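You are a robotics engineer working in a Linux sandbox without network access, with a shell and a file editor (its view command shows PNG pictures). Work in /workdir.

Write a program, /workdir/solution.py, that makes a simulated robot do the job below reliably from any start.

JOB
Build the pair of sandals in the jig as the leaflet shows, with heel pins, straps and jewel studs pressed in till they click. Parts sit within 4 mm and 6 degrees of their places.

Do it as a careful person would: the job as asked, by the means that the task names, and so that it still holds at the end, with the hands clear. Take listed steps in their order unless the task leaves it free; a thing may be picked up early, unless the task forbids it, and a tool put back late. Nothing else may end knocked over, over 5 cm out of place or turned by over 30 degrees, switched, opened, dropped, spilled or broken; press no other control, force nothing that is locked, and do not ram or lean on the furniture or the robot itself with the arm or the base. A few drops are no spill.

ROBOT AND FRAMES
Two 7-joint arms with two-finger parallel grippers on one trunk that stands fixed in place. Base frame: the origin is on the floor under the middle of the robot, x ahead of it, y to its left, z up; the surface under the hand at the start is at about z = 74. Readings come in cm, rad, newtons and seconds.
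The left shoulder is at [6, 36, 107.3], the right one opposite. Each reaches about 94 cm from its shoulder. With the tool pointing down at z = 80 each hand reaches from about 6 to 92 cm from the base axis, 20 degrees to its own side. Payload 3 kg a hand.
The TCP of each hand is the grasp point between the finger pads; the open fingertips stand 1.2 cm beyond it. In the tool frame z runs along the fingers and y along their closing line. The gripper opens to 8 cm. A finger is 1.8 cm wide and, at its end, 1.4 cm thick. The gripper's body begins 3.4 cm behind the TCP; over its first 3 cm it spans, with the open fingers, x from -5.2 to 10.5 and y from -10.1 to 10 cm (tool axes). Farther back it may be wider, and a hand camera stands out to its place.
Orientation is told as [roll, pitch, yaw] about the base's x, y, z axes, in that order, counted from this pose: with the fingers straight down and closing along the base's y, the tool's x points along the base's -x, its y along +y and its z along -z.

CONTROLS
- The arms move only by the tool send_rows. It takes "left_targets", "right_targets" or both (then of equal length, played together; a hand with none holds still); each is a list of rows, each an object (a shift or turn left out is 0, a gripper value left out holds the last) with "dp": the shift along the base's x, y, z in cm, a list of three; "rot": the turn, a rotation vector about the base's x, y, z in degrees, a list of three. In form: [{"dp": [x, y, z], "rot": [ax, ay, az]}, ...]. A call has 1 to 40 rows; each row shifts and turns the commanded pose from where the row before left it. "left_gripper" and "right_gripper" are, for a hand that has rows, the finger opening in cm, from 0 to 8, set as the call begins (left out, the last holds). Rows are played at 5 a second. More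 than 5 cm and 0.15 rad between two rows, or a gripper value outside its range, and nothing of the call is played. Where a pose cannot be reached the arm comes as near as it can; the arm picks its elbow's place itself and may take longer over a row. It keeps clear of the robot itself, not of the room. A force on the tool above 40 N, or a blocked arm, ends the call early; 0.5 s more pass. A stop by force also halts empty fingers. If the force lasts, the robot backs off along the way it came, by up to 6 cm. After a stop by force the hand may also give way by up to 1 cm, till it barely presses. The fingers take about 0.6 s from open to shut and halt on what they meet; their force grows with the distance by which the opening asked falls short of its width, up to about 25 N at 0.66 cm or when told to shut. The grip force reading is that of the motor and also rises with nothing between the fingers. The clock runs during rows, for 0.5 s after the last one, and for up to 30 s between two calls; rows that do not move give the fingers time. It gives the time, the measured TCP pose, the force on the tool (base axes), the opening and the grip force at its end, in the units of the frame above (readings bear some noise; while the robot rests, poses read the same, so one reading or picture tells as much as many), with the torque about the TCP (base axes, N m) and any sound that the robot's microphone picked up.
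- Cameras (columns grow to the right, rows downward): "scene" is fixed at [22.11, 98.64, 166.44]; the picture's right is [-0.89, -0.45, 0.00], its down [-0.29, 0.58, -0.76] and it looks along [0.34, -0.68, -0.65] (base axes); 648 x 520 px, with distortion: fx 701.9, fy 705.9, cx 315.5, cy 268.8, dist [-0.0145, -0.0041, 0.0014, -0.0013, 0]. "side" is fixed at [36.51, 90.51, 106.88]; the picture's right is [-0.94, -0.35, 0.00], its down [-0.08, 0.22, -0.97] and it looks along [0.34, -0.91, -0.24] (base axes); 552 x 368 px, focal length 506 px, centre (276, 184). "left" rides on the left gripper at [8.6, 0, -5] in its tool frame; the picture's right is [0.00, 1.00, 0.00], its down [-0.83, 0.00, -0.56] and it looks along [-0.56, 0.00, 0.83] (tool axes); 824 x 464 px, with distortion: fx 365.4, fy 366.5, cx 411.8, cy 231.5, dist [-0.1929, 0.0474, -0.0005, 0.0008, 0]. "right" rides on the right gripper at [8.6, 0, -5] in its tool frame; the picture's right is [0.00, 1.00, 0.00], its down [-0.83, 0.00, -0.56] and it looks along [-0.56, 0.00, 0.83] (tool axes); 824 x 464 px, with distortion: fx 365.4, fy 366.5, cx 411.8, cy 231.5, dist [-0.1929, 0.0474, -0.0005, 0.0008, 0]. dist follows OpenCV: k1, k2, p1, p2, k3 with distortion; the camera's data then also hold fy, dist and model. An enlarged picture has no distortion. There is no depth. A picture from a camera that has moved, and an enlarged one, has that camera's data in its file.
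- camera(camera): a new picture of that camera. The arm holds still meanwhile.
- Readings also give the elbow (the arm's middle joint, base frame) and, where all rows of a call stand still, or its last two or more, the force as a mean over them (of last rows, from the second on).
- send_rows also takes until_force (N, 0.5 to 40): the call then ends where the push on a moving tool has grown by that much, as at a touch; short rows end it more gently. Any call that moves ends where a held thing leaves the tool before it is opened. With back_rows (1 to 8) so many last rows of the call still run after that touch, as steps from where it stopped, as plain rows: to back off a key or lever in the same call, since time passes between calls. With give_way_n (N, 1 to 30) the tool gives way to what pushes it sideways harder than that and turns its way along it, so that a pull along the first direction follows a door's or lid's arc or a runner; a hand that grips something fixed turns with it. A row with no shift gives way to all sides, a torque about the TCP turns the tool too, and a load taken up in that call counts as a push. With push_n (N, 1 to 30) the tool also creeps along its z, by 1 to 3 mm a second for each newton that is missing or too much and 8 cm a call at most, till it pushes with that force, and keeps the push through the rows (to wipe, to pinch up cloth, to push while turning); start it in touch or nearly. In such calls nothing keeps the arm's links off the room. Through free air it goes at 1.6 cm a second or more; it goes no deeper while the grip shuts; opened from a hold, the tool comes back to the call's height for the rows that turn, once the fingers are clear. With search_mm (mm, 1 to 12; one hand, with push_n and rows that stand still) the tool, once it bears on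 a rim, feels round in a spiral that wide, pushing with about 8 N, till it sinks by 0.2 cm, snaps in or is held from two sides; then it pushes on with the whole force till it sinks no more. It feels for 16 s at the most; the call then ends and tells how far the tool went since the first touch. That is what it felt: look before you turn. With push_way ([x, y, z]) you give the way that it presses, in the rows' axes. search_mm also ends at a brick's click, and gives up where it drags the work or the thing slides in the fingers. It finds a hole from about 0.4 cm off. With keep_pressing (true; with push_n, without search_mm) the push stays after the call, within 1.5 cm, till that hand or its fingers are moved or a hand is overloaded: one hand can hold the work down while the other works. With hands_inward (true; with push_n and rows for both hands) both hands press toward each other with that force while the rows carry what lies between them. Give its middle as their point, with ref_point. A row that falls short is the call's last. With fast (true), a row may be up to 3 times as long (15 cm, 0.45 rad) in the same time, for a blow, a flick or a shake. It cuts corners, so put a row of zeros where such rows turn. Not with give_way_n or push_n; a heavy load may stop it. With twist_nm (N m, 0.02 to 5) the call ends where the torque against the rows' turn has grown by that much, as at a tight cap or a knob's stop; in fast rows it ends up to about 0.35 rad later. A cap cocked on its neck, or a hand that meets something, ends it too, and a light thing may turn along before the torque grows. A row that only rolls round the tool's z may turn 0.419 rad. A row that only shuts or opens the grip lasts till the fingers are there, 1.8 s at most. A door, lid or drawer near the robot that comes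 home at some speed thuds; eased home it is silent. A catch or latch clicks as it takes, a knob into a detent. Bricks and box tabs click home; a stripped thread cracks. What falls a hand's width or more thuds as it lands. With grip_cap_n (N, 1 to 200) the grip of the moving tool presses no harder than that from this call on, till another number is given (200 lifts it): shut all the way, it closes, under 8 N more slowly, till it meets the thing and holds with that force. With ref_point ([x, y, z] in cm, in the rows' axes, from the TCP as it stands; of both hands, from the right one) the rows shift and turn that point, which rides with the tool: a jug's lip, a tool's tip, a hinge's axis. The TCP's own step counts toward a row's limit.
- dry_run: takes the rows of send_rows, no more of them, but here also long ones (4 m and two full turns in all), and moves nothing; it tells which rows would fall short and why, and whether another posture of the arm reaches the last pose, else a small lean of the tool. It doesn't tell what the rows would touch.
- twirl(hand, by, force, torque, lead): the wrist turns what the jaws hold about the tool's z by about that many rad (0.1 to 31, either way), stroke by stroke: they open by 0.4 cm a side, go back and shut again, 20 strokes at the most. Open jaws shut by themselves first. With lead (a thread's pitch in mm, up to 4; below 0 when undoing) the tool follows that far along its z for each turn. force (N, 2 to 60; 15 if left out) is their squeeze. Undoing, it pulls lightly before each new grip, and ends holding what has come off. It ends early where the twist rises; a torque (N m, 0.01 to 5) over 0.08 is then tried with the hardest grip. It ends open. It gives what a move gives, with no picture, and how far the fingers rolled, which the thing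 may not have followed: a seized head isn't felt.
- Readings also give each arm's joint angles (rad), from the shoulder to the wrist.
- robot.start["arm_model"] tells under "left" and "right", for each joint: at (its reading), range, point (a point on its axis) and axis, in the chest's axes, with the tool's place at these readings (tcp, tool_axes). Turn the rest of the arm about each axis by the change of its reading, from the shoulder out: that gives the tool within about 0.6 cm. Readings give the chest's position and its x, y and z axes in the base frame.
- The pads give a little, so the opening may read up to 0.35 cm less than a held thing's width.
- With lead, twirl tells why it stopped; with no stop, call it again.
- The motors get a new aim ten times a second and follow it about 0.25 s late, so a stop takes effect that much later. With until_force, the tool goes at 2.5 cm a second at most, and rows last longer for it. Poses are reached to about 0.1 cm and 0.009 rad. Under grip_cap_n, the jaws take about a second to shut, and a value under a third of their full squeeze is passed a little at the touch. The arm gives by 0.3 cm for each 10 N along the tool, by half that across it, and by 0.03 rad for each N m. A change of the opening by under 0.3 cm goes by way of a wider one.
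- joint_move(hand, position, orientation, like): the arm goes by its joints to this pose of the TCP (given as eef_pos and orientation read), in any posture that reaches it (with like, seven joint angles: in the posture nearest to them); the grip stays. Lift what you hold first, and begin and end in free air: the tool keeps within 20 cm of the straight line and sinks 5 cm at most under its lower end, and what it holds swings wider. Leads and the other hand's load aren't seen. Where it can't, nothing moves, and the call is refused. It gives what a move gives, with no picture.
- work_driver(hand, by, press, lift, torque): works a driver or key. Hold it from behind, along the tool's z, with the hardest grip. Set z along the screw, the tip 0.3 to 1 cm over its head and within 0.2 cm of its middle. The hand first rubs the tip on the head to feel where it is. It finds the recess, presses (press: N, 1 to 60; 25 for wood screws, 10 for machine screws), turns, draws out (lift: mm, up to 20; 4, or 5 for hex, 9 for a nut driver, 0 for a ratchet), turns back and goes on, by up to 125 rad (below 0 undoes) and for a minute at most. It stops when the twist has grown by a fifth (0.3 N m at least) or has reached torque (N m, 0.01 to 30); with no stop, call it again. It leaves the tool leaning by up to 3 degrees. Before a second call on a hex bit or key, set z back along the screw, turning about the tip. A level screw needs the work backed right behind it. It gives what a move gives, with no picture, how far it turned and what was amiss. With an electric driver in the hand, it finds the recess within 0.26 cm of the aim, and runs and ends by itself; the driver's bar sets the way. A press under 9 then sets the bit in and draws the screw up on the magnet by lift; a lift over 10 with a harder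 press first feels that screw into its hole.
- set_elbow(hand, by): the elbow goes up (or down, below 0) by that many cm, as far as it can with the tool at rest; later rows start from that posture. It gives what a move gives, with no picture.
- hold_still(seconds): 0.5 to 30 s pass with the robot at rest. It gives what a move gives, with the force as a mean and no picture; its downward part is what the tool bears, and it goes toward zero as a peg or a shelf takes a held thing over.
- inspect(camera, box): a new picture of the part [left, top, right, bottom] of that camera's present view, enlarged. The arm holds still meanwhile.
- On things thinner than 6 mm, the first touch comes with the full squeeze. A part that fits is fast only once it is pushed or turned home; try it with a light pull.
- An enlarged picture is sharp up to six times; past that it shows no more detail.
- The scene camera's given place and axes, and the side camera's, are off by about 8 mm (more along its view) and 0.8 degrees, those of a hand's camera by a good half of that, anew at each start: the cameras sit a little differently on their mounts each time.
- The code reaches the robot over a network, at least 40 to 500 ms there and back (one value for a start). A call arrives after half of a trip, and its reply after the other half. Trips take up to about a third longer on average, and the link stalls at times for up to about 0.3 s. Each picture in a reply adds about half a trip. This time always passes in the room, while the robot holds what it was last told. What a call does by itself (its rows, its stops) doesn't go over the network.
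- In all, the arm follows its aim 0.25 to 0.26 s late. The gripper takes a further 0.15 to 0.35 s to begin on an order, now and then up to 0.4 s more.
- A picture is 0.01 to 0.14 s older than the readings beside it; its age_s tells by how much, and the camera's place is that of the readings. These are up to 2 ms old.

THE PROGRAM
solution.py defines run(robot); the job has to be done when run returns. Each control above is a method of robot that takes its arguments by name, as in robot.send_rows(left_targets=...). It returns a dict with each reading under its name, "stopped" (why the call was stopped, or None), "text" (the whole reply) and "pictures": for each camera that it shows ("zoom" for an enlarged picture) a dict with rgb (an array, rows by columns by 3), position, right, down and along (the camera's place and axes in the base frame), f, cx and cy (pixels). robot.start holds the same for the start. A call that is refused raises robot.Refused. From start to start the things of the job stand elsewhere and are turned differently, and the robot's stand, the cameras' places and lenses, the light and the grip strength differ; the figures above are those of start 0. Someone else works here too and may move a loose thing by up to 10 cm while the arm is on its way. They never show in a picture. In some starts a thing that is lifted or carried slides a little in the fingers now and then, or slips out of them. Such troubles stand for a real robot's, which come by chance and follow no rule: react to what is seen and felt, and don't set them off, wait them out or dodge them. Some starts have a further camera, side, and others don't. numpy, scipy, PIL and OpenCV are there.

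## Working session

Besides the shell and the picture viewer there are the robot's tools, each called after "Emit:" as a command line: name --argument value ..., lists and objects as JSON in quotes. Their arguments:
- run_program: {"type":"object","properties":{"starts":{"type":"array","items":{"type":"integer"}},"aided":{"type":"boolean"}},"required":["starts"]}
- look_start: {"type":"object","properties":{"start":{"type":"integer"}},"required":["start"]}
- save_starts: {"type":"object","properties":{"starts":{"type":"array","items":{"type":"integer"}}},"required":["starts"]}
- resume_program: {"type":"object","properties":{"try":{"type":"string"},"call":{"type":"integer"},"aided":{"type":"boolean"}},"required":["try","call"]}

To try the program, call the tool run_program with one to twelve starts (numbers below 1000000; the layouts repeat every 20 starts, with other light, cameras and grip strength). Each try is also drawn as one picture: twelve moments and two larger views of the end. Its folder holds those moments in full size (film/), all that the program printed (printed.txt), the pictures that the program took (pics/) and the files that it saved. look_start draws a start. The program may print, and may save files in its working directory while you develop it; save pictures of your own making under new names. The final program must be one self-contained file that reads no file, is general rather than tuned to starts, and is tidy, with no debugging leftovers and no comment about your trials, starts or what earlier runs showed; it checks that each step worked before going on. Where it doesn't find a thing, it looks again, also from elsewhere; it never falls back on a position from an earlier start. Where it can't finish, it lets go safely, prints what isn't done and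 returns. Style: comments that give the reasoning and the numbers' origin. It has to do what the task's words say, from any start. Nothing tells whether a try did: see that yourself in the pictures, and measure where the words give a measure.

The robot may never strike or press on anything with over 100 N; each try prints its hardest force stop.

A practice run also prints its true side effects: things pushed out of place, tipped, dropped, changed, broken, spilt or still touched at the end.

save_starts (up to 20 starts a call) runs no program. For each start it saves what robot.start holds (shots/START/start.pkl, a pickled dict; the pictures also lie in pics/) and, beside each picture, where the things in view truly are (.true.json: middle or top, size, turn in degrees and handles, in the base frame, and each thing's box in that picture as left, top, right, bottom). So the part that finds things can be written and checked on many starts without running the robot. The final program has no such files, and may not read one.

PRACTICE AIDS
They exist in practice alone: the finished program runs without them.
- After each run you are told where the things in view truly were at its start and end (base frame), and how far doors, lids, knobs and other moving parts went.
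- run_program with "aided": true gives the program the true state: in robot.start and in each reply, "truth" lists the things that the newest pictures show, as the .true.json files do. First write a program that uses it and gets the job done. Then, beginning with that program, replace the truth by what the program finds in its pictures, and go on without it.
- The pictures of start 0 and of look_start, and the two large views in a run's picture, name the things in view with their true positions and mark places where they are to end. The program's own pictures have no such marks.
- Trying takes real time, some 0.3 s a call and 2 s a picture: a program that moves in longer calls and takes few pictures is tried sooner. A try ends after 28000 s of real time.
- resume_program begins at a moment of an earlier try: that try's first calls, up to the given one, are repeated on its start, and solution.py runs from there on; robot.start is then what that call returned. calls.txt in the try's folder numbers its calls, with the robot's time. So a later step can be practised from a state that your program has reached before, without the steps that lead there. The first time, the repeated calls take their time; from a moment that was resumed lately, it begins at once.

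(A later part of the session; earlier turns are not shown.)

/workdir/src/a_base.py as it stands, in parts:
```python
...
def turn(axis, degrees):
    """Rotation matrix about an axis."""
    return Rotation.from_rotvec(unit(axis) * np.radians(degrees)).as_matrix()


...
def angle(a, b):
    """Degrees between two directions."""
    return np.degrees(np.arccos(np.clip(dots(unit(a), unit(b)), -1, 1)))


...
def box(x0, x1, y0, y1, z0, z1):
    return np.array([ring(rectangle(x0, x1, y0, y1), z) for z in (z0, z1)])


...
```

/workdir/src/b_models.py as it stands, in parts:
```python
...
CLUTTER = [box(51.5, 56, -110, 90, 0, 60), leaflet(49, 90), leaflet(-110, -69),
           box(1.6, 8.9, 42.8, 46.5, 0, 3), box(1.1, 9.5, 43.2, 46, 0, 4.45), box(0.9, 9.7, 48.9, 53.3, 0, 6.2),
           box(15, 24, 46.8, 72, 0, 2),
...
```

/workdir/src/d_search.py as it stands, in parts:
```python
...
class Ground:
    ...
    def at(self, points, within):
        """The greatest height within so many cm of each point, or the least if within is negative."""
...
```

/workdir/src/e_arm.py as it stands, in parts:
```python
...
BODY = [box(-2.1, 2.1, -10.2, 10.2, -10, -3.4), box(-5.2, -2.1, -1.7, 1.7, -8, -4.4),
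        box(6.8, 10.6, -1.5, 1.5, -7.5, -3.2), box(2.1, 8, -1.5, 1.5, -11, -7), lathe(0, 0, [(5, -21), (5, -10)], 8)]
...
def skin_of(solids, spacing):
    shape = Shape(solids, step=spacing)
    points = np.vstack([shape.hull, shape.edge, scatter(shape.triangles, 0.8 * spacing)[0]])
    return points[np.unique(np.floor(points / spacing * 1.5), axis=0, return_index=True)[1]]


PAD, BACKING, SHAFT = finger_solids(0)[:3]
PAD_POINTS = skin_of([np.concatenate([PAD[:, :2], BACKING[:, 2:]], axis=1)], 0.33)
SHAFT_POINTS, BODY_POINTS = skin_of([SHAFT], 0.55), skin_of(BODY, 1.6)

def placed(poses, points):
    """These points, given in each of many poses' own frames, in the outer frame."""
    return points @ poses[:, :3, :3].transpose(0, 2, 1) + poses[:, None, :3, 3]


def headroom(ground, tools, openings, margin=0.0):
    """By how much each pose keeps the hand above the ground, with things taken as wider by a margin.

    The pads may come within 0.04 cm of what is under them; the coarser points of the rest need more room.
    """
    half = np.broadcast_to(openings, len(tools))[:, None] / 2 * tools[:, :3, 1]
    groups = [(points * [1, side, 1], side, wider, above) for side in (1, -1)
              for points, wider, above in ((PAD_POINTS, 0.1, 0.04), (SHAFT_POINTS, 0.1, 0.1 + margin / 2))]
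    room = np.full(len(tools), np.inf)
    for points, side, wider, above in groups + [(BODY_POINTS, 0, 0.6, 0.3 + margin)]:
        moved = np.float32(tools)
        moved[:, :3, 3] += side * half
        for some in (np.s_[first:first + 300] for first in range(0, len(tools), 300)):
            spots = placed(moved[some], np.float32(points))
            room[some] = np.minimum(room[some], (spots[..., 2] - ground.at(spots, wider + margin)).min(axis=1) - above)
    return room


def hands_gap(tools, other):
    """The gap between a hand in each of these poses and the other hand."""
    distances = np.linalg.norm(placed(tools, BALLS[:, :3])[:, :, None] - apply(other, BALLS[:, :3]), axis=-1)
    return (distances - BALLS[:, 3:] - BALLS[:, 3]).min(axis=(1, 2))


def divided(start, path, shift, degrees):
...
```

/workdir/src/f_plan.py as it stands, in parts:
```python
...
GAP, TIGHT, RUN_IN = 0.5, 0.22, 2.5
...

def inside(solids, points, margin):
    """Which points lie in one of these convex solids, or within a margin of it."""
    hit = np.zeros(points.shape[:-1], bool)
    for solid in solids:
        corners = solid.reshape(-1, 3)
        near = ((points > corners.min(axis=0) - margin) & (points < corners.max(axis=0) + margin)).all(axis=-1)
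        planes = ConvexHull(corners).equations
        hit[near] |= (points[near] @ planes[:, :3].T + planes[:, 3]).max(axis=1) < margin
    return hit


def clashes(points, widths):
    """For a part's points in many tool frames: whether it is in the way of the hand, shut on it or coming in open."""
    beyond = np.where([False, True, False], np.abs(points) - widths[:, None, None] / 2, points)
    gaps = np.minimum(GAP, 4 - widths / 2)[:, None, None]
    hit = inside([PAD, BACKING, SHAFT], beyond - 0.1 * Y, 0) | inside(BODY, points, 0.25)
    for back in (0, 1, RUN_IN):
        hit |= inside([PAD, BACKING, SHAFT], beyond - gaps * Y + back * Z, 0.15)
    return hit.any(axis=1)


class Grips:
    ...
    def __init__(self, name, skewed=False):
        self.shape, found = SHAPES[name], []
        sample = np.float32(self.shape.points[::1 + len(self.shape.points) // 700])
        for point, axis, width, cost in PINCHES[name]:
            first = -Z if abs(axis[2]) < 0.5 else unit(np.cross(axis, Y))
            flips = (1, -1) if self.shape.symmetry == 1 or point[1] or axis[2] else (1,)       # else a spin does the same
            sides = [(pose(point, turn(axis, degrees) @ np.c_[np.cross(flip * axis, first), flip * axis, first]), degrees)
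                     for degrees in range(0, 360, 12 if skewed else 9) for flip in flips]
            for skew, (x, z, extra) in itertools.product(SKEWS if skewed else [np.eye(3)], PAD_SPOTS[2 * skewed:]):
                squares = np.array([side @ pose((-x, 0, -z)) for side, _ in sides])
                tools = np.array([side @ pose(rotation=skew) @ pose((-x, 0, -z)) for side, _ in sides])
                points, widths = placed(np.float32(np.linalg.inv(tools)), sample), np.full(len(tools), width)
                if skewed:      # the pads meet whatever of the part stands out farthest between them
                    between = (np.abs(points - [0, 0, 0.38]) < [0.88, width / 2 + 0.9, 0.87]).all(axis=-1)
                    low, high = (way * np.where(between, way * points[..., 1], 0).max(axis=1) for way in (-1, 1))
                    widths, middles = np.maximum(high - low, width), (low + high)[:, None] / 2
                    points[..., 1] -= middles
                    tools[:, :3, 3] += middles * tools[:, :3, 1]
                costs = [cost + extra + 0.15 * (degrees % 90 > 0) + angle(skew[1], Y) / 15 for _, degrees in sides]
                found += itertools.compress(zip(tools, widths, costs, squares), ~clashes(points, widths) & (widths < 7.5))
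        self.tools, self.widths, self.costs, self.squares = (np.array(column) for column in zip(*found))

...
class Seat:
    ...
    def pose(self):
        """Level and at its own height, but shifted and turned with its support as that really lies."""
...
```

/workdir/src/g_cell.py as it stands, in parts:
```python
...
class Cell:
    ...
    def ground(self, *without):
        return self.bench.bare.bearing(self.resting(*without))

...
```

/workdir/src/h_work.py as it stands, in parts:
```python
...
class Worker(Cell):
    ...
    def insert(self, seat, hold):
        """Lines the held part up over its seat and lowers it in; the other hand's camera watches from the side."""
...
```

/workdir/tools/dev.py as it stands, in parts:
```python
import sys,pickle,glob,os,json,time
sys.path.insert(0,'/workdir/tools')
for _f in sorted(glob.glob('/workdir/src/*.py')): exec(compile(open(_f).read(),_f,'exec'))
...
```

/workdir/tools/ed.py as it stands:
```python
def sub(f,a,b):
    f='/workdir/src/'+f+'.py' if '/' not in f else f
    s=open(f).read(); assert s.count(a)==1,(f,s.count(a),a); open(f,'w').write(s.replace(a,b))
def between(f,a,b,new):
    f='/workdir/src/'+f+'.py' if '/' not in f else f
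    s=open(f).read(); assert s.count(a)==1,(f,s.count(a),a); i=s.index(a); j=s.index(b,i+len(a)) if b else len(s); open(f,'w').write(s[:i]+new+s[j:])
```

View /workdir/view/a.png

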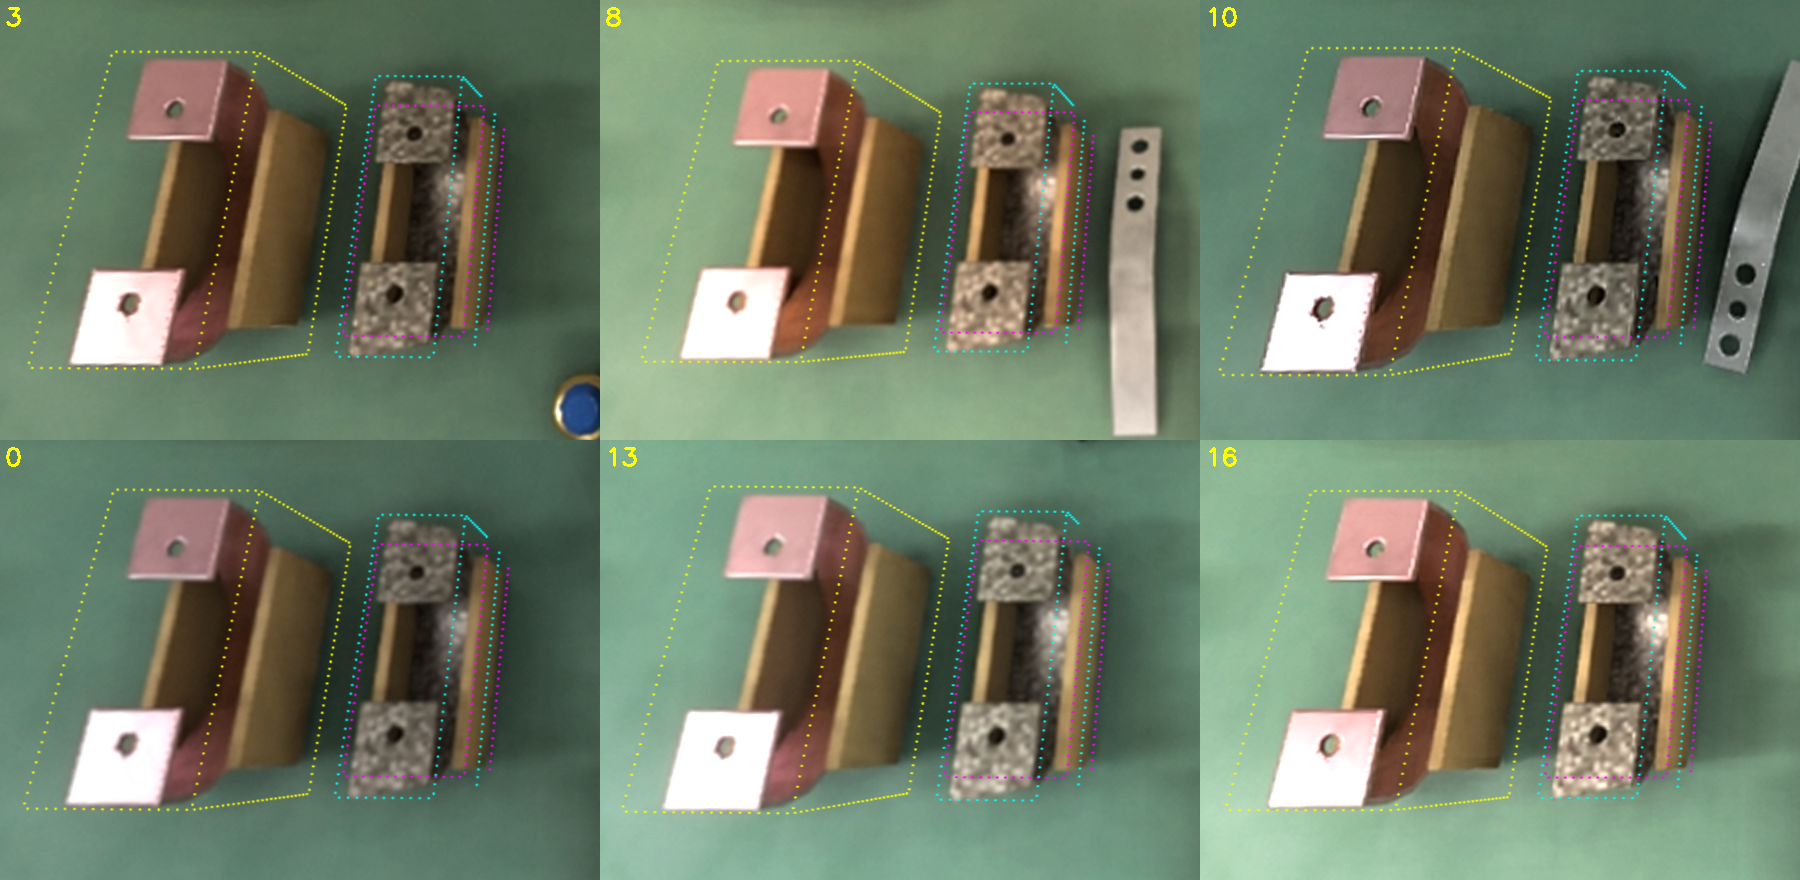

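```bash
cd /workdir && cat > /tmp/e.py <<'E'
import sys; sys.path.insert(0,'/workdir/tools')
from ed import *
sub('b_models','box(0.9, 9.7, 48.9, 53.3, 0, 6.2)','box(0.9, 9.7, 49.1, 52.9, 0, 6.2)')
sub('e_arm','SHAFT_POINTS, BODY_POINTS = skin_of([SHAFT], 0.55), skin_of(BODY, 1.6)','SHAFT_POINTS, BODY_POINTS, BODY_DETAIL = skin_of([SHAFT], 0.55), skin_of(BODY, 1.6), skin_of(BODY[:4], 0.6)')
between('e_arm','def headroom(','def hands_gap','''def headroom(ground, tools, openings, margin=0.0):
    """By how much each pose keeps the hand above the ground, with things taken as wider by a margin.

    The pads may come within 0.04 cm of what is under them; the coarser points of the rest need more room.
    Where that alone rules a pose out, finer points decide.
    """
    def room(tools, points, wider, above):
        spots = (placed(np.float32(some), np.float32(points)) for some in np.array_split(tools, 1 + len(tools) // 200))
        return np.concatenate([(s[..., 2] - ground.at(s, wider + margin)).min(axis=1) for s in spots]) - above

    fingers = np.full(len(tools), np.inf)
    for side in (1, -1):
        moved = tools.copy()
        moved[:, :3, 3] += side * np.broadcast_to(openings, len(tools))[:, None] / 2 * tools[:, :3, 1]
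        for points, above in ((PAD_POINTS, 0.04), (SHAFT_POINTS, 0.1 + margin / 2)):
            fingers = np.minimum(fingers, room(moved, points * [1, side, 1], 0.1, above))
    body = room(tools, BODY_POINTS, 0.6, 0.3 + margin)
    close = np.nonzero((body < 0) & (fingers > -0.5))[0]
    close = close[room(tools[close], BODY_POINTS, 0.1, 0.15 + margin) > 0]
    body[close] = room(tools[close], BODY_DETAIL, 0.25, 0.15 + margin)
    return np.minimum(fingers, body)


''')
between('f_plan','def inside(solids','def clashes','''def inside(solids, points, margin):
    """Which points lie in one of these convex solids, or within a margin of it."""
    hit = np.zeros(points.shape[:-1], bool)
    for solid in solids:
        corners = solid.reshape(-1, 3)
        near = np.ones_like(hit)
        for values, low, high in zip(np.moveaxis(points, -1, 0), corners.min(axis=0), corners.max(axis=0)):
            near &= (values > low - margin) & (values < high + margin)
        if near.any():
            planes = ConvexHull(corners).equations
            hit[near] |= (points[near] @ planes[:, :3].T + planes[:, 3]).max(axis=1) < margin
    return hit


''')
sub('f_plan','''    gaps = np.minimum(GAP, 4 - widths / 2)[:, None, None]
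    hit = inside([PAD, BACKING, SHAFT], beyond - 0.1 * Y, 0) | inside(BODY, points, 0.25)
    for back in (0, 1, RUN_IN):
        hit |= inside([PAD, BACKING, SHAFT], beyond - gaps * Y + back * Z, 0.15)
    return hit.any(axis=1)''','''    which, near = np.nonzero((np.abs(beyond[..., 0]) < 1.3) & (beyond[..., 1] > 0) & (beyond[..., 2] < 1.5))
    beyond, gaps = beyond[which, near], np.minimum(GAP, 4 - widths[which, None] / 2)
    hit = inside([PAD, BACKING, SHAFT], beyond - 0.1 * Y, 0)
    hit |= inside([PAD, BACKING, SHAFT], beyond - gaps * Y + np.multiply.outer([0, 1, RUN_IN], Z)[:, None], 0.15).any(axis=0)
    return inside(BODY, points, 0.25).any(axis=1) | (np.bincount(which[hit], minlength=len(points)) > 0)''')
sub('f_plan','''            sides = [(pose(point, turn(axis, degrees) @ np.c_[np.cross(flip * axis, first), flip * axis, first]), degrees)
                     for degrees in range(0, 360, 12 if skewed else 9) for flip in flips]
''','''            turns = np.repeat(np.arange(0, 360, 10 if skewed else 9), len(flips))
            sides = np.array([pose(point, turn(axis, degrees) @ np.c_[np.cross(flip * axis, first), flip * axis, first])
                              for degrees, flip in zip(turns, itertools.cycle(flips))])
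''')
sub('f_plan','''                squares = np.array([side @ pose((-x, 0, -z)) for side, _ in sides])
                tools = np.array([side @ pose(rotation=skew) @ pose((-x, 0, -z)) for side, _ in sides])
''','''                squares, tools = sides @ pose((-x, 0, -z)), sides @ pose(rotation=skew) @ pose((-x, 0, -z))
''')
sub('f_plan','''[cost + extra + 0.15 * (degrees % 90 > 0) + angle(skew[1], Y) / 15 for _, degrees in sides]''','''cost + extra + 0.15 * (turns % 90 > 0) + angle(skew[1], Y) / 15''')
sub('f_plan','''(np.abs(points - [0, 0, 0.38]) < [0.88, width / 2 + 0.9, 0.87]).all(axis=-1)''','''(np.abs(points[..., 0]) < 0.88) & (np.abs(points[..., 1]) < width / 2 + 0.9) & (np.abs(points[..., 2] - 0.38) < 0.87)''')
sub('f_plan','1 + len(self.shape.points) // 700','1 + len(self.shape.points) // 600')
E
python /tmp/e.py; cd tools; export OMP_NUM_THREADS=1; (python t_reach.py 3 5 8 9 10 > /tmp/r1.txt 2>&1 &) ; python t_reach.py 11 15 17 18 > /tmp/r2.txt 2>&1; sleep 10; cat /tmp/r1.txt /tmp/r2.txt | sed -E 's/ +/ /g'
```

```text
L3 pin [ 38.1 -29.2 0.9] yaw -59 tilt 71 dist 92.6 1 r w0.5/0.9 th108 lean36 c2.4 room5.3 g1.9 roll0 0.2s
L3 heel tip [38.7 24.7 1.1] yaw -94 tilt 11 dist 91.2 SKEW 0 None 6.7s
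L3 stud [-0.6 39.2 0.4] yaw -178 tilt 36 dist 58.6 SKEW 0 None 3.8s
L5 heel tip [41.6 29.4 0.9] yaw 51 tilt 0 dist 93.9 SKEW 0 None 0.1s
L5 shank [ 7.7 41.9 0.1] yaw -168 tilt 17 dist 64.9 3 l w1.5/2.5 th27 lean44 c1.3 room14.5 g1.0 roll0 0.1s
L8 shank [ 3.6 40.7 0.1] yaw -178 tilt 17 dist 62.5 SKEW 0 None 6.6s
L9 stud [37.2 26.2 0.8] yaw 25 tilt 0 dist 90.0 1 l w2.0/2.4 th18 lean18 c1.6 room10.1 g0.8 roll0 0.1s
L10 shank [ 5.8 40.4 0.1] yaw -13 tilt 17 dist 62.0 1 l w1.5/1.9 th63 lean45 c2.1 room15.5 g1.7 roll0 0.2s
L10 stud [39.3 29.8 0.8] yaw 1 tilt 0 dist 92.3 SKEW 6 l w2.0/3.0 th51 lean51 c2.9 room2.2 g1.7 roll8 0.3s
L11 pin [ 41.1 -30.1 0.9] yaw -125 tilt 71 dist 94.4 SKEW 91 r w0.6/1.6 th77 lean48 c2.4 room6.0 g2.8 roll9 1.6s
L11 low strap [40.6 28. 1.9] yaw 85 tilt 0 dist 92.7 SKEW 60 l w1.8/2.8 th51 lean51 c2.2 room5.8 g2.8 roll8 4.4s
L11 stud [ 13.8 -44.4 0.7] yaw -66 tilt 34 dist 68.6 SKEW 29 r w2.0/3.0 th32 lean3 c0.3 room5.9 g2.1 roll3 3.4s
L15 low strap [ 39.5 -27.3 1.9] yaw 59 tilt 0 dist 91.8 SKEW 2 r w0.7/1.1 th50 lean50 c2.9 room8.9 g3.6 roll9 0.5s
L17 low strap [42.2 27.5 1.9] yaw 120 tilt 0 dist 94.2 SKEW 9 l w1.2/2.2 th49 lean49 c2.0 room3.1 g4.1 roll2 0.4s
L17 heel tip [ 39.2 -25.5 0.9] yaw 159 tilt 0 dist 93.4 SKEW 1 r w3.5/4.0 th49 lean49 c3.3 room6.5 g2.4 roll2 7.3s
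L18 heel tip [41. 27.9 0.9] yaw 34 tilt 0 dist 93.4 SKEW 0 None 0.2s
L18 heel tip [ 39.1 -28. 0.9] yaw 127 tilt 0 dist 92.9 2 r w3.0/4.0 th54 lean54 c2.4 room6.7 g0.8 roll0 0.1s
```

```bash
cd /workdir && wc -l src/*.py && cat src/a_base.py src/b_models.py
```

```text
   200 src/a_base.py
   168 src/b_models.py
   349 src/c_vision.py
   406 src/d_search.py
   303 src/e_arm.py
   308 src/f_plan.py
   172 src/g_cell.py
   212 src/h_work.py
   161 src/i_job.py
  2279 total
import collections
import copy
import functools
import itertools

import cv2
import numpy as np
from scipy import ndimage
from scipy.spatial import ConvexHull, cKDTree
from scipy.spatial.transform import Rotation

X, Y, Z = np.eye(3)
HANDS = ("left", "right")
SIDE = {"left": 1, "right": -1}
OTHER = {"left": "right", "right": "left"}
ROUND = 360     # the symmetry of a turned part


# ---------------------------------------------------------------- poses (4 x 4, cm)

def turn(axis, degrees):
    """Rotation matrix about an axis."""
    return Rotation.from_rotvec(unit(axis) * np.radians(degrees)).as_matrix()


def pose(position=(0, 0, 0), rotation=np.eye(3)):
    result = np.eye(4)
    result[:3, :3], result[:3, 3] = rotation, position
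    return result


def inverse(a):
    return pose(-a[:3, :3].T @ a[:3, 3], a[:3, :3].T)


def apply(a, points):
    return np.asarray(points) @ a[:3, :3].T + a[:3, 3]


def shifted(a, by):
    return pose(a[:3, 3] + by, a[:3, :3])


def twisted(a, twist, about):
    """The pose shifted by twist[:3] and turned by the rotation vector twist[3:] about a point."""
    rotation = Rotation.from_rotvec(twist[3:]).as_matrix()
    return pose(about + twist[:3] - rotation @ about, rotation) @ a


def unit(v):
    v = np.asarray(v, float)
    return v / np.maximum(np.linalg.norm(v, axis=-1, keepdims=True), 1e-12)


def dots(a, b):
    return np.einsum("...i,...i", a, b)


def turn_between(a, b):
    """Rotation vector (rad, outer axes) that takes pose a's axes to pose b's."""
    return Rotation.from_matrix(b[:3, :3] @ a[:3, :3].T).as_rotvec()


def angle(a, b):
    """Degrees between two directions."""
    return np.degrees(np.arccos(np.clip(dots(unit(a), unit(b)), -1, 1)))


def align(a, b):
    """The smallest rotation that takes direction a to direction b."""
    axis = np.cross(a, b)
    if np.linalg.norm(axis) < 1e-9:
        axis = np.cross(a, X if abs(unit(a)[0]) < 0.9 else Y)
    return turn(axis, angle(a, b))


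def blend(a, b, share):
    """The pose that lies this share of the straight way from a to b."""
    rotation = Rotation.from_rotvec(turn_between(a, b) * share).as_matrix()
    return pose(a[:3, 3] + (b[:3, 3] - a[:3, 3]) * share, rotation @ a[:3, :3])


# ---------------------------------------------------------------- shapes
# A solid is a stack of rings, an array (rings, corners, 3), closed at both ends.

def ring(outline, z):
    return np.c_[outline, np.full(len(outline), z)]


def circle(x, y, radius, corners=14):
    a = np.arange(corners) * 2 * np.pi / corners
    return np.c_[x + radius * np.cos(a), y + radius * np.sin(a)]


def rectangle(x0, x1, y0, y1):
    return np.array([[x0, y0], [x1, y0], [x1, y1], [x0, y1]], float)


def box(x0, x1, y0, y1, z0, z1):
    return np.array([ring(rectangle(x0, x1, y0, y1), z) for z in (z0, z1)])


def lathe(x, y, profile, corners=14):
    """A round solid from (radius, z) pairs."""
    return np.array([ring(circle(x, y, r, corners), z) for r, z in profile])


def slab(stations, thickness):
    """A bent plate from rows of x, right edge's y, left edge's y and the underside's z."""
    return np.array([[[x, y0, z], [x, y1, z], [x, y1, z + thickness], [x, y0, z + thickness]]
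                     for x, y0, y1, z in stations])


def mirrored(solids):
    return [s * [1, -1, 1] for s in solids]


def triangles_of(solid):
    """Corner numbers of a solid's triangles, wound so that their normals point outward."""
    count, k = solid.shape[:2]
    faces = [(0, j + 1, j) for j in range(1, k - 1)]
    faces += [tuple((count - 1) * k + np.array([0, j, j + 1])) for j in range(1, k - 1)]
    for i, j in itertools.product(range(count - 1), range(k)):
        a, b = i * k + j, i * k + (j + 1) % k
        faces += [(a, b, b + k), (a, b + k, a + k)]
    faces = np.array(faces)
    volume = np.linalg.det(solid.reshape(-1, 3)[faces]).sum()
    return faces if volume > 0 else faces[:, ::-1]


def mesh(solids):
    return np.concatenate([s.reshape(-1, 3)[triangles_of(s)] for s in solids])


def scatter(triangles, spacing):
    """Points spread over triangles by a low-discrepancy sequence, and the triangle that each lies on."""
    a, b, c = triangles.transpose(1, 0, 2)
    areas = np.cumsum(np.linalg.norm(np.cross(b - a, c - a), axis=1) / 2)
    which = np.searchsorted(areas, np.arange(spacing ** 2 / 2, areas[-1], spacing ** 2))
    uv = np.outer(np.arange(len(which)), [0.754878, 0.569840]) % 1
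    uv = np.where(uv.sum(axis=1, keepdims=True) > 1, 1 - uv, uv)
    return a[which] + (b - a)[which] * uv[:, :1] + (c - a)[which] * uv[:, 1:], which


class Shape:
    """A rigid thing: triangles, sample points along its edges, and sample points on its skin.

    marks are closed lines drawn on a face (rims of holes and slots), each with that face's normal.
    colours names one colour for each solid. symmetry counts the turns about z that look alike.
    """

    def __init__(self, solids, marks=(), colours=(), step=0.2, symmetry=1, polished=False):
        self.solids, self.colours, self.symmetry, self.polished = solids, colours, symmetry, polished
        self.paint = tuple(sorted(set(colours)))
        corners, faces, owner = [], [], []
        for number, solid in enumerate(solids):
            own = triangles_of(solid)
            faces += list(own + len(corners))
            owner += [number] * len(own)
            corners += list(solid.reshape(-1, 3))
        self.triangles = np.array(corners)[np.array(faces)]
        a, b, c = self.triangles.transpose(1, 0, 2)
        normals = unit(np.cross(b - a, c - a))
        self.centre = (np.min(corners, axis=0) + np.max(corners, axis=0)) / 2
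        self.radius = np.linalg.norm(corners - self.centre, axis=1).max()
        self.hull = np.array(corners)[ConvexHull(corners).vertices]

        sides = {}
        for face, normal in zip(faces, normals):
            for i in range(3):
                sides.setdefault(tuple(sorted((face[i], face[i - 1]))), []).append(normal)
        edges = [(*ends, *n) for ends, n in sides.items() if n[0] @ n[1] < 0.9995]
        for line, normal in marks:
            first, k = len(corners), len(line)
            edges += [(first + i, first + (i + 1) % k, normal, normal) for i in range(k)]
            corners += list(line)
        self.corners = np.array(corners)
        ends = np.array([e[:2] for e in edges])
        lengths = np.linalg.norm(np.diff(self.corners[ends], axis=1)[:, 0], axis=1)
        counts = np.maximum(1, np.round(lengths / step)).astype(int)
        which = np.repeat(np.arange(len(edges)), counts)
        self.ends, self.share = ends[which], np.concatenate([(np.arange(n) + 0.5) / n for n in counts])
        start, run = self.corners[self.ends[:, 0]], np.diff(self.corners[self.ends], axis=1)[:, 0]
        self.edge = start + run * self.share[:, None]
        self.tangent = unit(run)
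        self.length = (lengths / counts)[which]
        self.normal1, self.normal2 = (np.array([e[i] for e in edges], float)[which] for i in (2, 3))
        agree = dots(self.normal1, self.normal2)
        self.mark = agree > 0.9999
        self.sharp = (agree < 0.55) | self.mark             # a crease of over 57 degrees, or a mark

        self.skin, which = scatter(self.triangles, 1.5 * step)
        self.skin_normal, self.skin_solid = normals[which], np.array(owner)[which]
        self.middle = self.skin.mean(axis=0)
        self.points = np.vstack([self.skin, self.edge[self.sharp][::2], self.hull])

    def cloud(self):
        """Points close enough together to leave no gap in a map of 0.1 cm cells."""
        return np.vstack([scatter(self.triangles, 0.1)[0], self.edge, self.hull])


# ---------------------------------------------------------------- colours
# Mean and spread of log(red / green), log(green / blue) and log brightness, sampled from pictures
# of the kit after scaling each picture so that the wood has the mean given here.

COLOURS = {
    "green": ((-0.26, 0.19, 4.6), (0.04, 0.03, 0.3)),
    "jig": ((-0.115, 0.13, 4.75), (0.03, 0.025, 0.25)),
    "wood": ((0.21, 0.42, 4.7), (0.04, 0.055, 0.35)),
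    "black": ((0.06, 0.07, 3.8), (0.05, 0.045, 0.27)),
    "beige": ((0.16, 0.23, 5.05), (0.028, 0.035, 0.2)),
    "grey": ((0.055, 0.11, 4.78), (0.05, 0.055, 0.33)),
    "brown": ((0.37, 0.31, 4.15), (0.06, 0.05, 0.3)),
    "blue": ((-0.48, -0.42, 4.45), (0.18, 0.18, 0.35)),
    "gold": ((0.05, 0.65, 4.15), (0.15, 0.16, 0.4)),
}


# ---------------------------------------------------------------- the kit
# All sizes were measured in enlarged pictures of the kit, to about 0.02 cm. Each part's frame has x
# toward the toe and z up, and its origin on the face that it sits on: on the pin's axis for the
# heel stack, between the tabs for a strap.

def pegs(z, height):
    return [lathe(x, 0, [(0.3, z), (0.3, z + height - 0.37), (0.09, z + height)], 10) for x in (-1.2, 1.2)]


def holes(z, radius=0.34):
    """The rims of the pin's hole and the pegs' holes, on the underside and at this height."""
    return [(ring(circle(x, 0, r), height), normal) for x, r in ((0, 0.29), (-1.2, radius), (1.2, radius))
            for height, normal in ((z, Z), (0, -Z))]


def heel_outline(length, width):
    half = np.array([[-2.3, 0.29], [-2.16, 0.87], [-1.64, 1.42], [-0.88, 1.73], [0, 1.8], [0.88, 1.73], [1.7, 1.36]])
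    return np.r_[half * [1, -1], half[::-1]] * [length, width]


# The left sole: x, inner edge, outer edge, underside. The footbed is 0.05 cm narrower on each side.
SOLE = np.array([
    [-2.8, -0.58, 0.58, 0], [-2.5, -1.3, 1.3, 0], [-1.8, -2.09, 2.09, 0], [-0.6, -2.7, 2.7, 0],
    [1.0, -2.77, 2.77, 0], [2.4, -2.79, 2.8, 0], [3.6, -2.6, 2.85, -0.28], [6.2, -1.92, 3.09, -1.93],
    [9.0, -2.84, 3.56, -3.68], [10.5, -3.5, 3.76, -4], [12.0, -3.9, 3.9, -4], [13.85, -3.89, 3.89, -4],
    [15.95, -3.59, 3.59, -4], [17.75, -3.3, 2.45, -4], [19.0, -3.06, 1.0, -4], [19.65, -2.76, -0.15, -4],
    [19.8, -2.36, -0.85, -4]])
SLOTS = {"tall strap": (11.9, 3.15), "low strap": (15.9, 2.8)}
# Half of each strap's outer face as (y, z), from the foot of a leg to the crown.
ARCH = {"tall strap": np.array([[3.28, 0], [3.47, 1.5], [3.06, 2.9], [2.2, 4.06], [1.04, 4.6]]),
        "low strap": np.array([[2.93, 0], [3.08, 0.92], [2.73, 1.84], [1.93, 2.58], [0.93, 2.88]])}
BAND = {"tall strap": 2.4, "low strap": 1.8}


def arch_height(x):
    return np.interp(x, SOLE[:, 0], SOLE[:, 3])


def plate(side, thickness, inset, marks, colour):
    stations = SOLE + [0, inset, -inset, 0]
    if side < 0:
        stations = stations[:, [0, 2, 1, 3]] * [1, -1, -1, 1]
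    slots = [(ring(rectangle(x - 0.75, x + 0.75, s * y - 0.19, s * y + 0.19), thickness - 4), Z)
             for x, y in SLOTS.values() for s in (1, -1)]
    return Shape([slab(stations, thickness)], marks + slots, [colour], step=0.3)


def sole(side):
    x = np.array([-2.15, 2.4, 3.6, 6.2, 8.55])
    groove = np.c_[x, np.full(5, -0.9), arch_height(x) + 0.6]
    return plate(side, 0.6, 0, [(np.r_[groove, groove[::-1] * [1, -1, 1]], Z)] + holes(0.4), "black")


def strap(name):
    outer = np.r_[ARCH[name], ARCH[name][::-1] * [-1, 1]]
    n = unit(np.diff(outer, axis=0))[:, ::-1] * [-1, 1]
    inner = outer + 0.25 * np.r_[n[:1], (n[1:] + n[:-1]) / (1 + dots(n[1:], n[:-1]))[:, None], n[-1:]]
    w, y = BAND[name] / 2, SLOTS[name][1]
    band = np.array([[[-w, *a], [w, *a], [w, *b], [-w, *b]] for a, b in zip(outer, inner)])
    tab = np.array([ring(rectangle(-a, a, y - b, y + b), z)
                    for a, b, z in ((0.55, 0.04, -0.92), (0.69, 0.125, -0.62), (0.69, 0.125, 0))])
    marks = [(ring(circle(0, 0, 0.27), 4.6), Z)] if name == "tall strap" else []
    return Shape([band, tab] + mirrored([tab]), marks, ["grey", "black", "black"], symmetry=2)


SHAPES = {
    "heel tip": Shape([np.array([ring(heel_outline(1, 1), z) for z in (0, 0.6)])] + pegs(0.6, 1.2),
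                      holes(0.6)[:2], ["black"] * 3, step=0.15),
    "heel": Shape([np.array([ring(heel_outline(1, 1), 0), ring(heel_outline(1.055, 1.09), 1.7),
                             ring(heel_outline(1.18, 1.42), 3.4)])] + pegs(3.4, 1.03),
                  [hole for i, hole in enumerate(holes(3.4)) if i not in (2, 4)], ["grey", "black", "black"]),
    "left sole": sole(1),
    "right sole": sole(-1),
    "shank": Shape([slab([(x, -0.75, 0.75, arch_height(x)) for x in (-1.95, 2.4, 3.6, 6.2, 8.35)], 0.16)],
                   holes(0.16, 0.35), ["grey"], polished=True),
    "left footbed": plate(1, 0.5, 0.05, holes(0.5), "beige"),
    "right footbed": plate(-1, 0.5, 0.05, holes(0.5), "beige"),
    "pin": Shape([lathe(0, 0, [(1.7, 0), (1.66, 0.32), (1.46, 0.42)], 20),
                  lathe(0, 0, [(0.04, -4.73), (0.25, -4.3), (0.25, 0)], 10)],
                 colours=["brown", "grey"], step=0.15, symmetry=ROUND),
    "tall strap": strap("tall strap"),
    "low strap": strap("low strap"),
    "stud": Shape([lathe(0, 0, [(0.99, 0), (1.0, 0.52), (0.88, 0.64)], 20),
                   lathe(0, 0, [(0.8, 0.64), (0.47, 1.03)], 10),
                   lathe(0, 0, [(0.15, -0.58), (0.22, -0.4), (0.22, 0)], 8)],
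                  colours=["gold", "blue", "gold"], step=0.12, symmetry=ROUND),
}
KIT = [name for name in SHAPES for _ in range(1 if name.split()[0] in HANDS else 2)]


# ---------------------------------------------------------------- the bench
# The jig and the two racks that are fixed beside it. The origin is on the table, midway between the
# two heel nests; x runs toward the toes.

JIG_TOP = 0.8
NEST = 5.0      # y of the left nest


def bench_solids():
    top = JIG_TOP
    rails = [box(-2.72, -2.39, NEST - 0.98, NEST + 0.98, top, top + 0.3),
             box(1.83, 2.16, NEST - 1.18, NEST + 1.18, top, top + 0.3)]
    rails += [box(-0.75, 0.75, y - 0.16, y + 0.16, top, top + 0.3) for y in (NEST - 2.06, NEST + 2.06)]
    stops = [lathe(x, y, [(0.3, top), (0.3, top + 0.62), (0.12, top + 0.88)], 8)
             for x, y in ((13, 9.3), (13, 0.7), (20.2, 3.5))]
    bolts = [lathe(x, 9.2, [(0.45, top), (0.45, top + 0.18)], 6) for x in (-2.6, 20)]
    boards = [box(-2.8, 19.97, 11.5, 37.8, 0, 0.4), box(20.03, 22.4, 11.5, 34.5, 0, 0.4),
              box(22.44, 31.68, 1.2, 34.5, 0, 0.4)]
    rests = [box(-2.4, 1.8, 12.5, 37.1, 0.4, 5), box(13.2, 17.2, 12.5, 31.5, 0.4, 1), box(7.2, 8.2, 34.6, 37, 0.4, 2.4)]
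    holders = [box(20.4, 22, 32.8, 34.4, 0.4, 2), box(23.1, 25.7, 22.8, 30.8, 0.4, 1.6),
               box(28.5, 31.1, 22.8, 30.8, 0.4, 1.6), box(26.2, 28.2, 17.4, 19.4, 0.4, 5.4)]
    return [solids + mirrored(solids) for solids in (rails + stops + bolts, boards, rests, holders)]


STEEL, BOARDS, RESTS, HOLDERS = bench_solids()
JIG, WOOD = [box(-3.55, 20.95, -10.16, 10.16, 0, JIG_TOP)], BOARDS + RESTS + HOLDERS
BENCH = Shape(JIG + STEEL + WOOD, colours=["wood"], step=0.4)
# The jig's lettering and the holders' tops with their holes: edges there aren't a part's.
MARKINGS = [ring(rectangle(12, 14, side * 2.2, side * 7.8), JIG_TOP) for side in (1, -1)] + [solid[1] for solid in HOLDERS]


def leaflet(y0, y1):
    """A leaflet on its stand: 29 cm high, leaning back by 30 degrees."""
    return np.array([ring(rectangle(x, 52, y0, y1), z) for x, z in ((31.5, 0), (48.2, 29))])


# What stands round the racks and has to be left alone: the wall, the leaflets, the holders and the wooden sole
# of another kit on the left, and a heap of cloth on the right.
CLUTTER = [box(51.5, 56, -110, 90, 0, 60), leaflet(49, 90), leaflet(-110, -69),
           box(1.6, 8.9, 42.8, 46.5, 0, 3), box(1.1, 9.5, 43.2, 46, 0, 4.45), box(0.9, 9.7, 49.1, 52.9, 0, 6.2),
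           box(15, 24, 46.8, 72, 0, 2),
           box(11, 22, -51, -46.3, 0, 4.5), box(8, 34, -85, -51, 0, 12)]


# ---------------------------------------------------------------- the hand (tool frame)

TOOL_DOWN = np.diag([-1.0, 1, -1])
CAMERA = pose((8.6, 0, -5), np.c_[Y, unit([-0.8265, 0, -0.5629]), unit([-0.5629, 0, 0.8265])])
FINGERTIP = 1.25


def finger_solids(opening):
    """Each finger as its pad, the plate behind the pad, and the slanting shaft."""
    profile = ((0.88, -0.5), (0.88, 0.98), (0.55, FINGERTIP))
    pad, backing = (np.array([ring(rectangle(-w, w, a, b), z) for w, z in profile]) for a, b in ((0, 0.9), (0.9, 1.4)))
    shaft = np.array([ring(rectangle(-w, w, a, b), z) for w, a, b, z in (
        (1.1, 1.1, 2.6, -3.4), (1.1, 1.71, 2.55, -2.4), (0.88, 0.82, 1.51, -0.5))])
    one = [s + [0, opening / 2, 0] for s in (pad, backing, shaft)]
    return one + mirrored(one)
```

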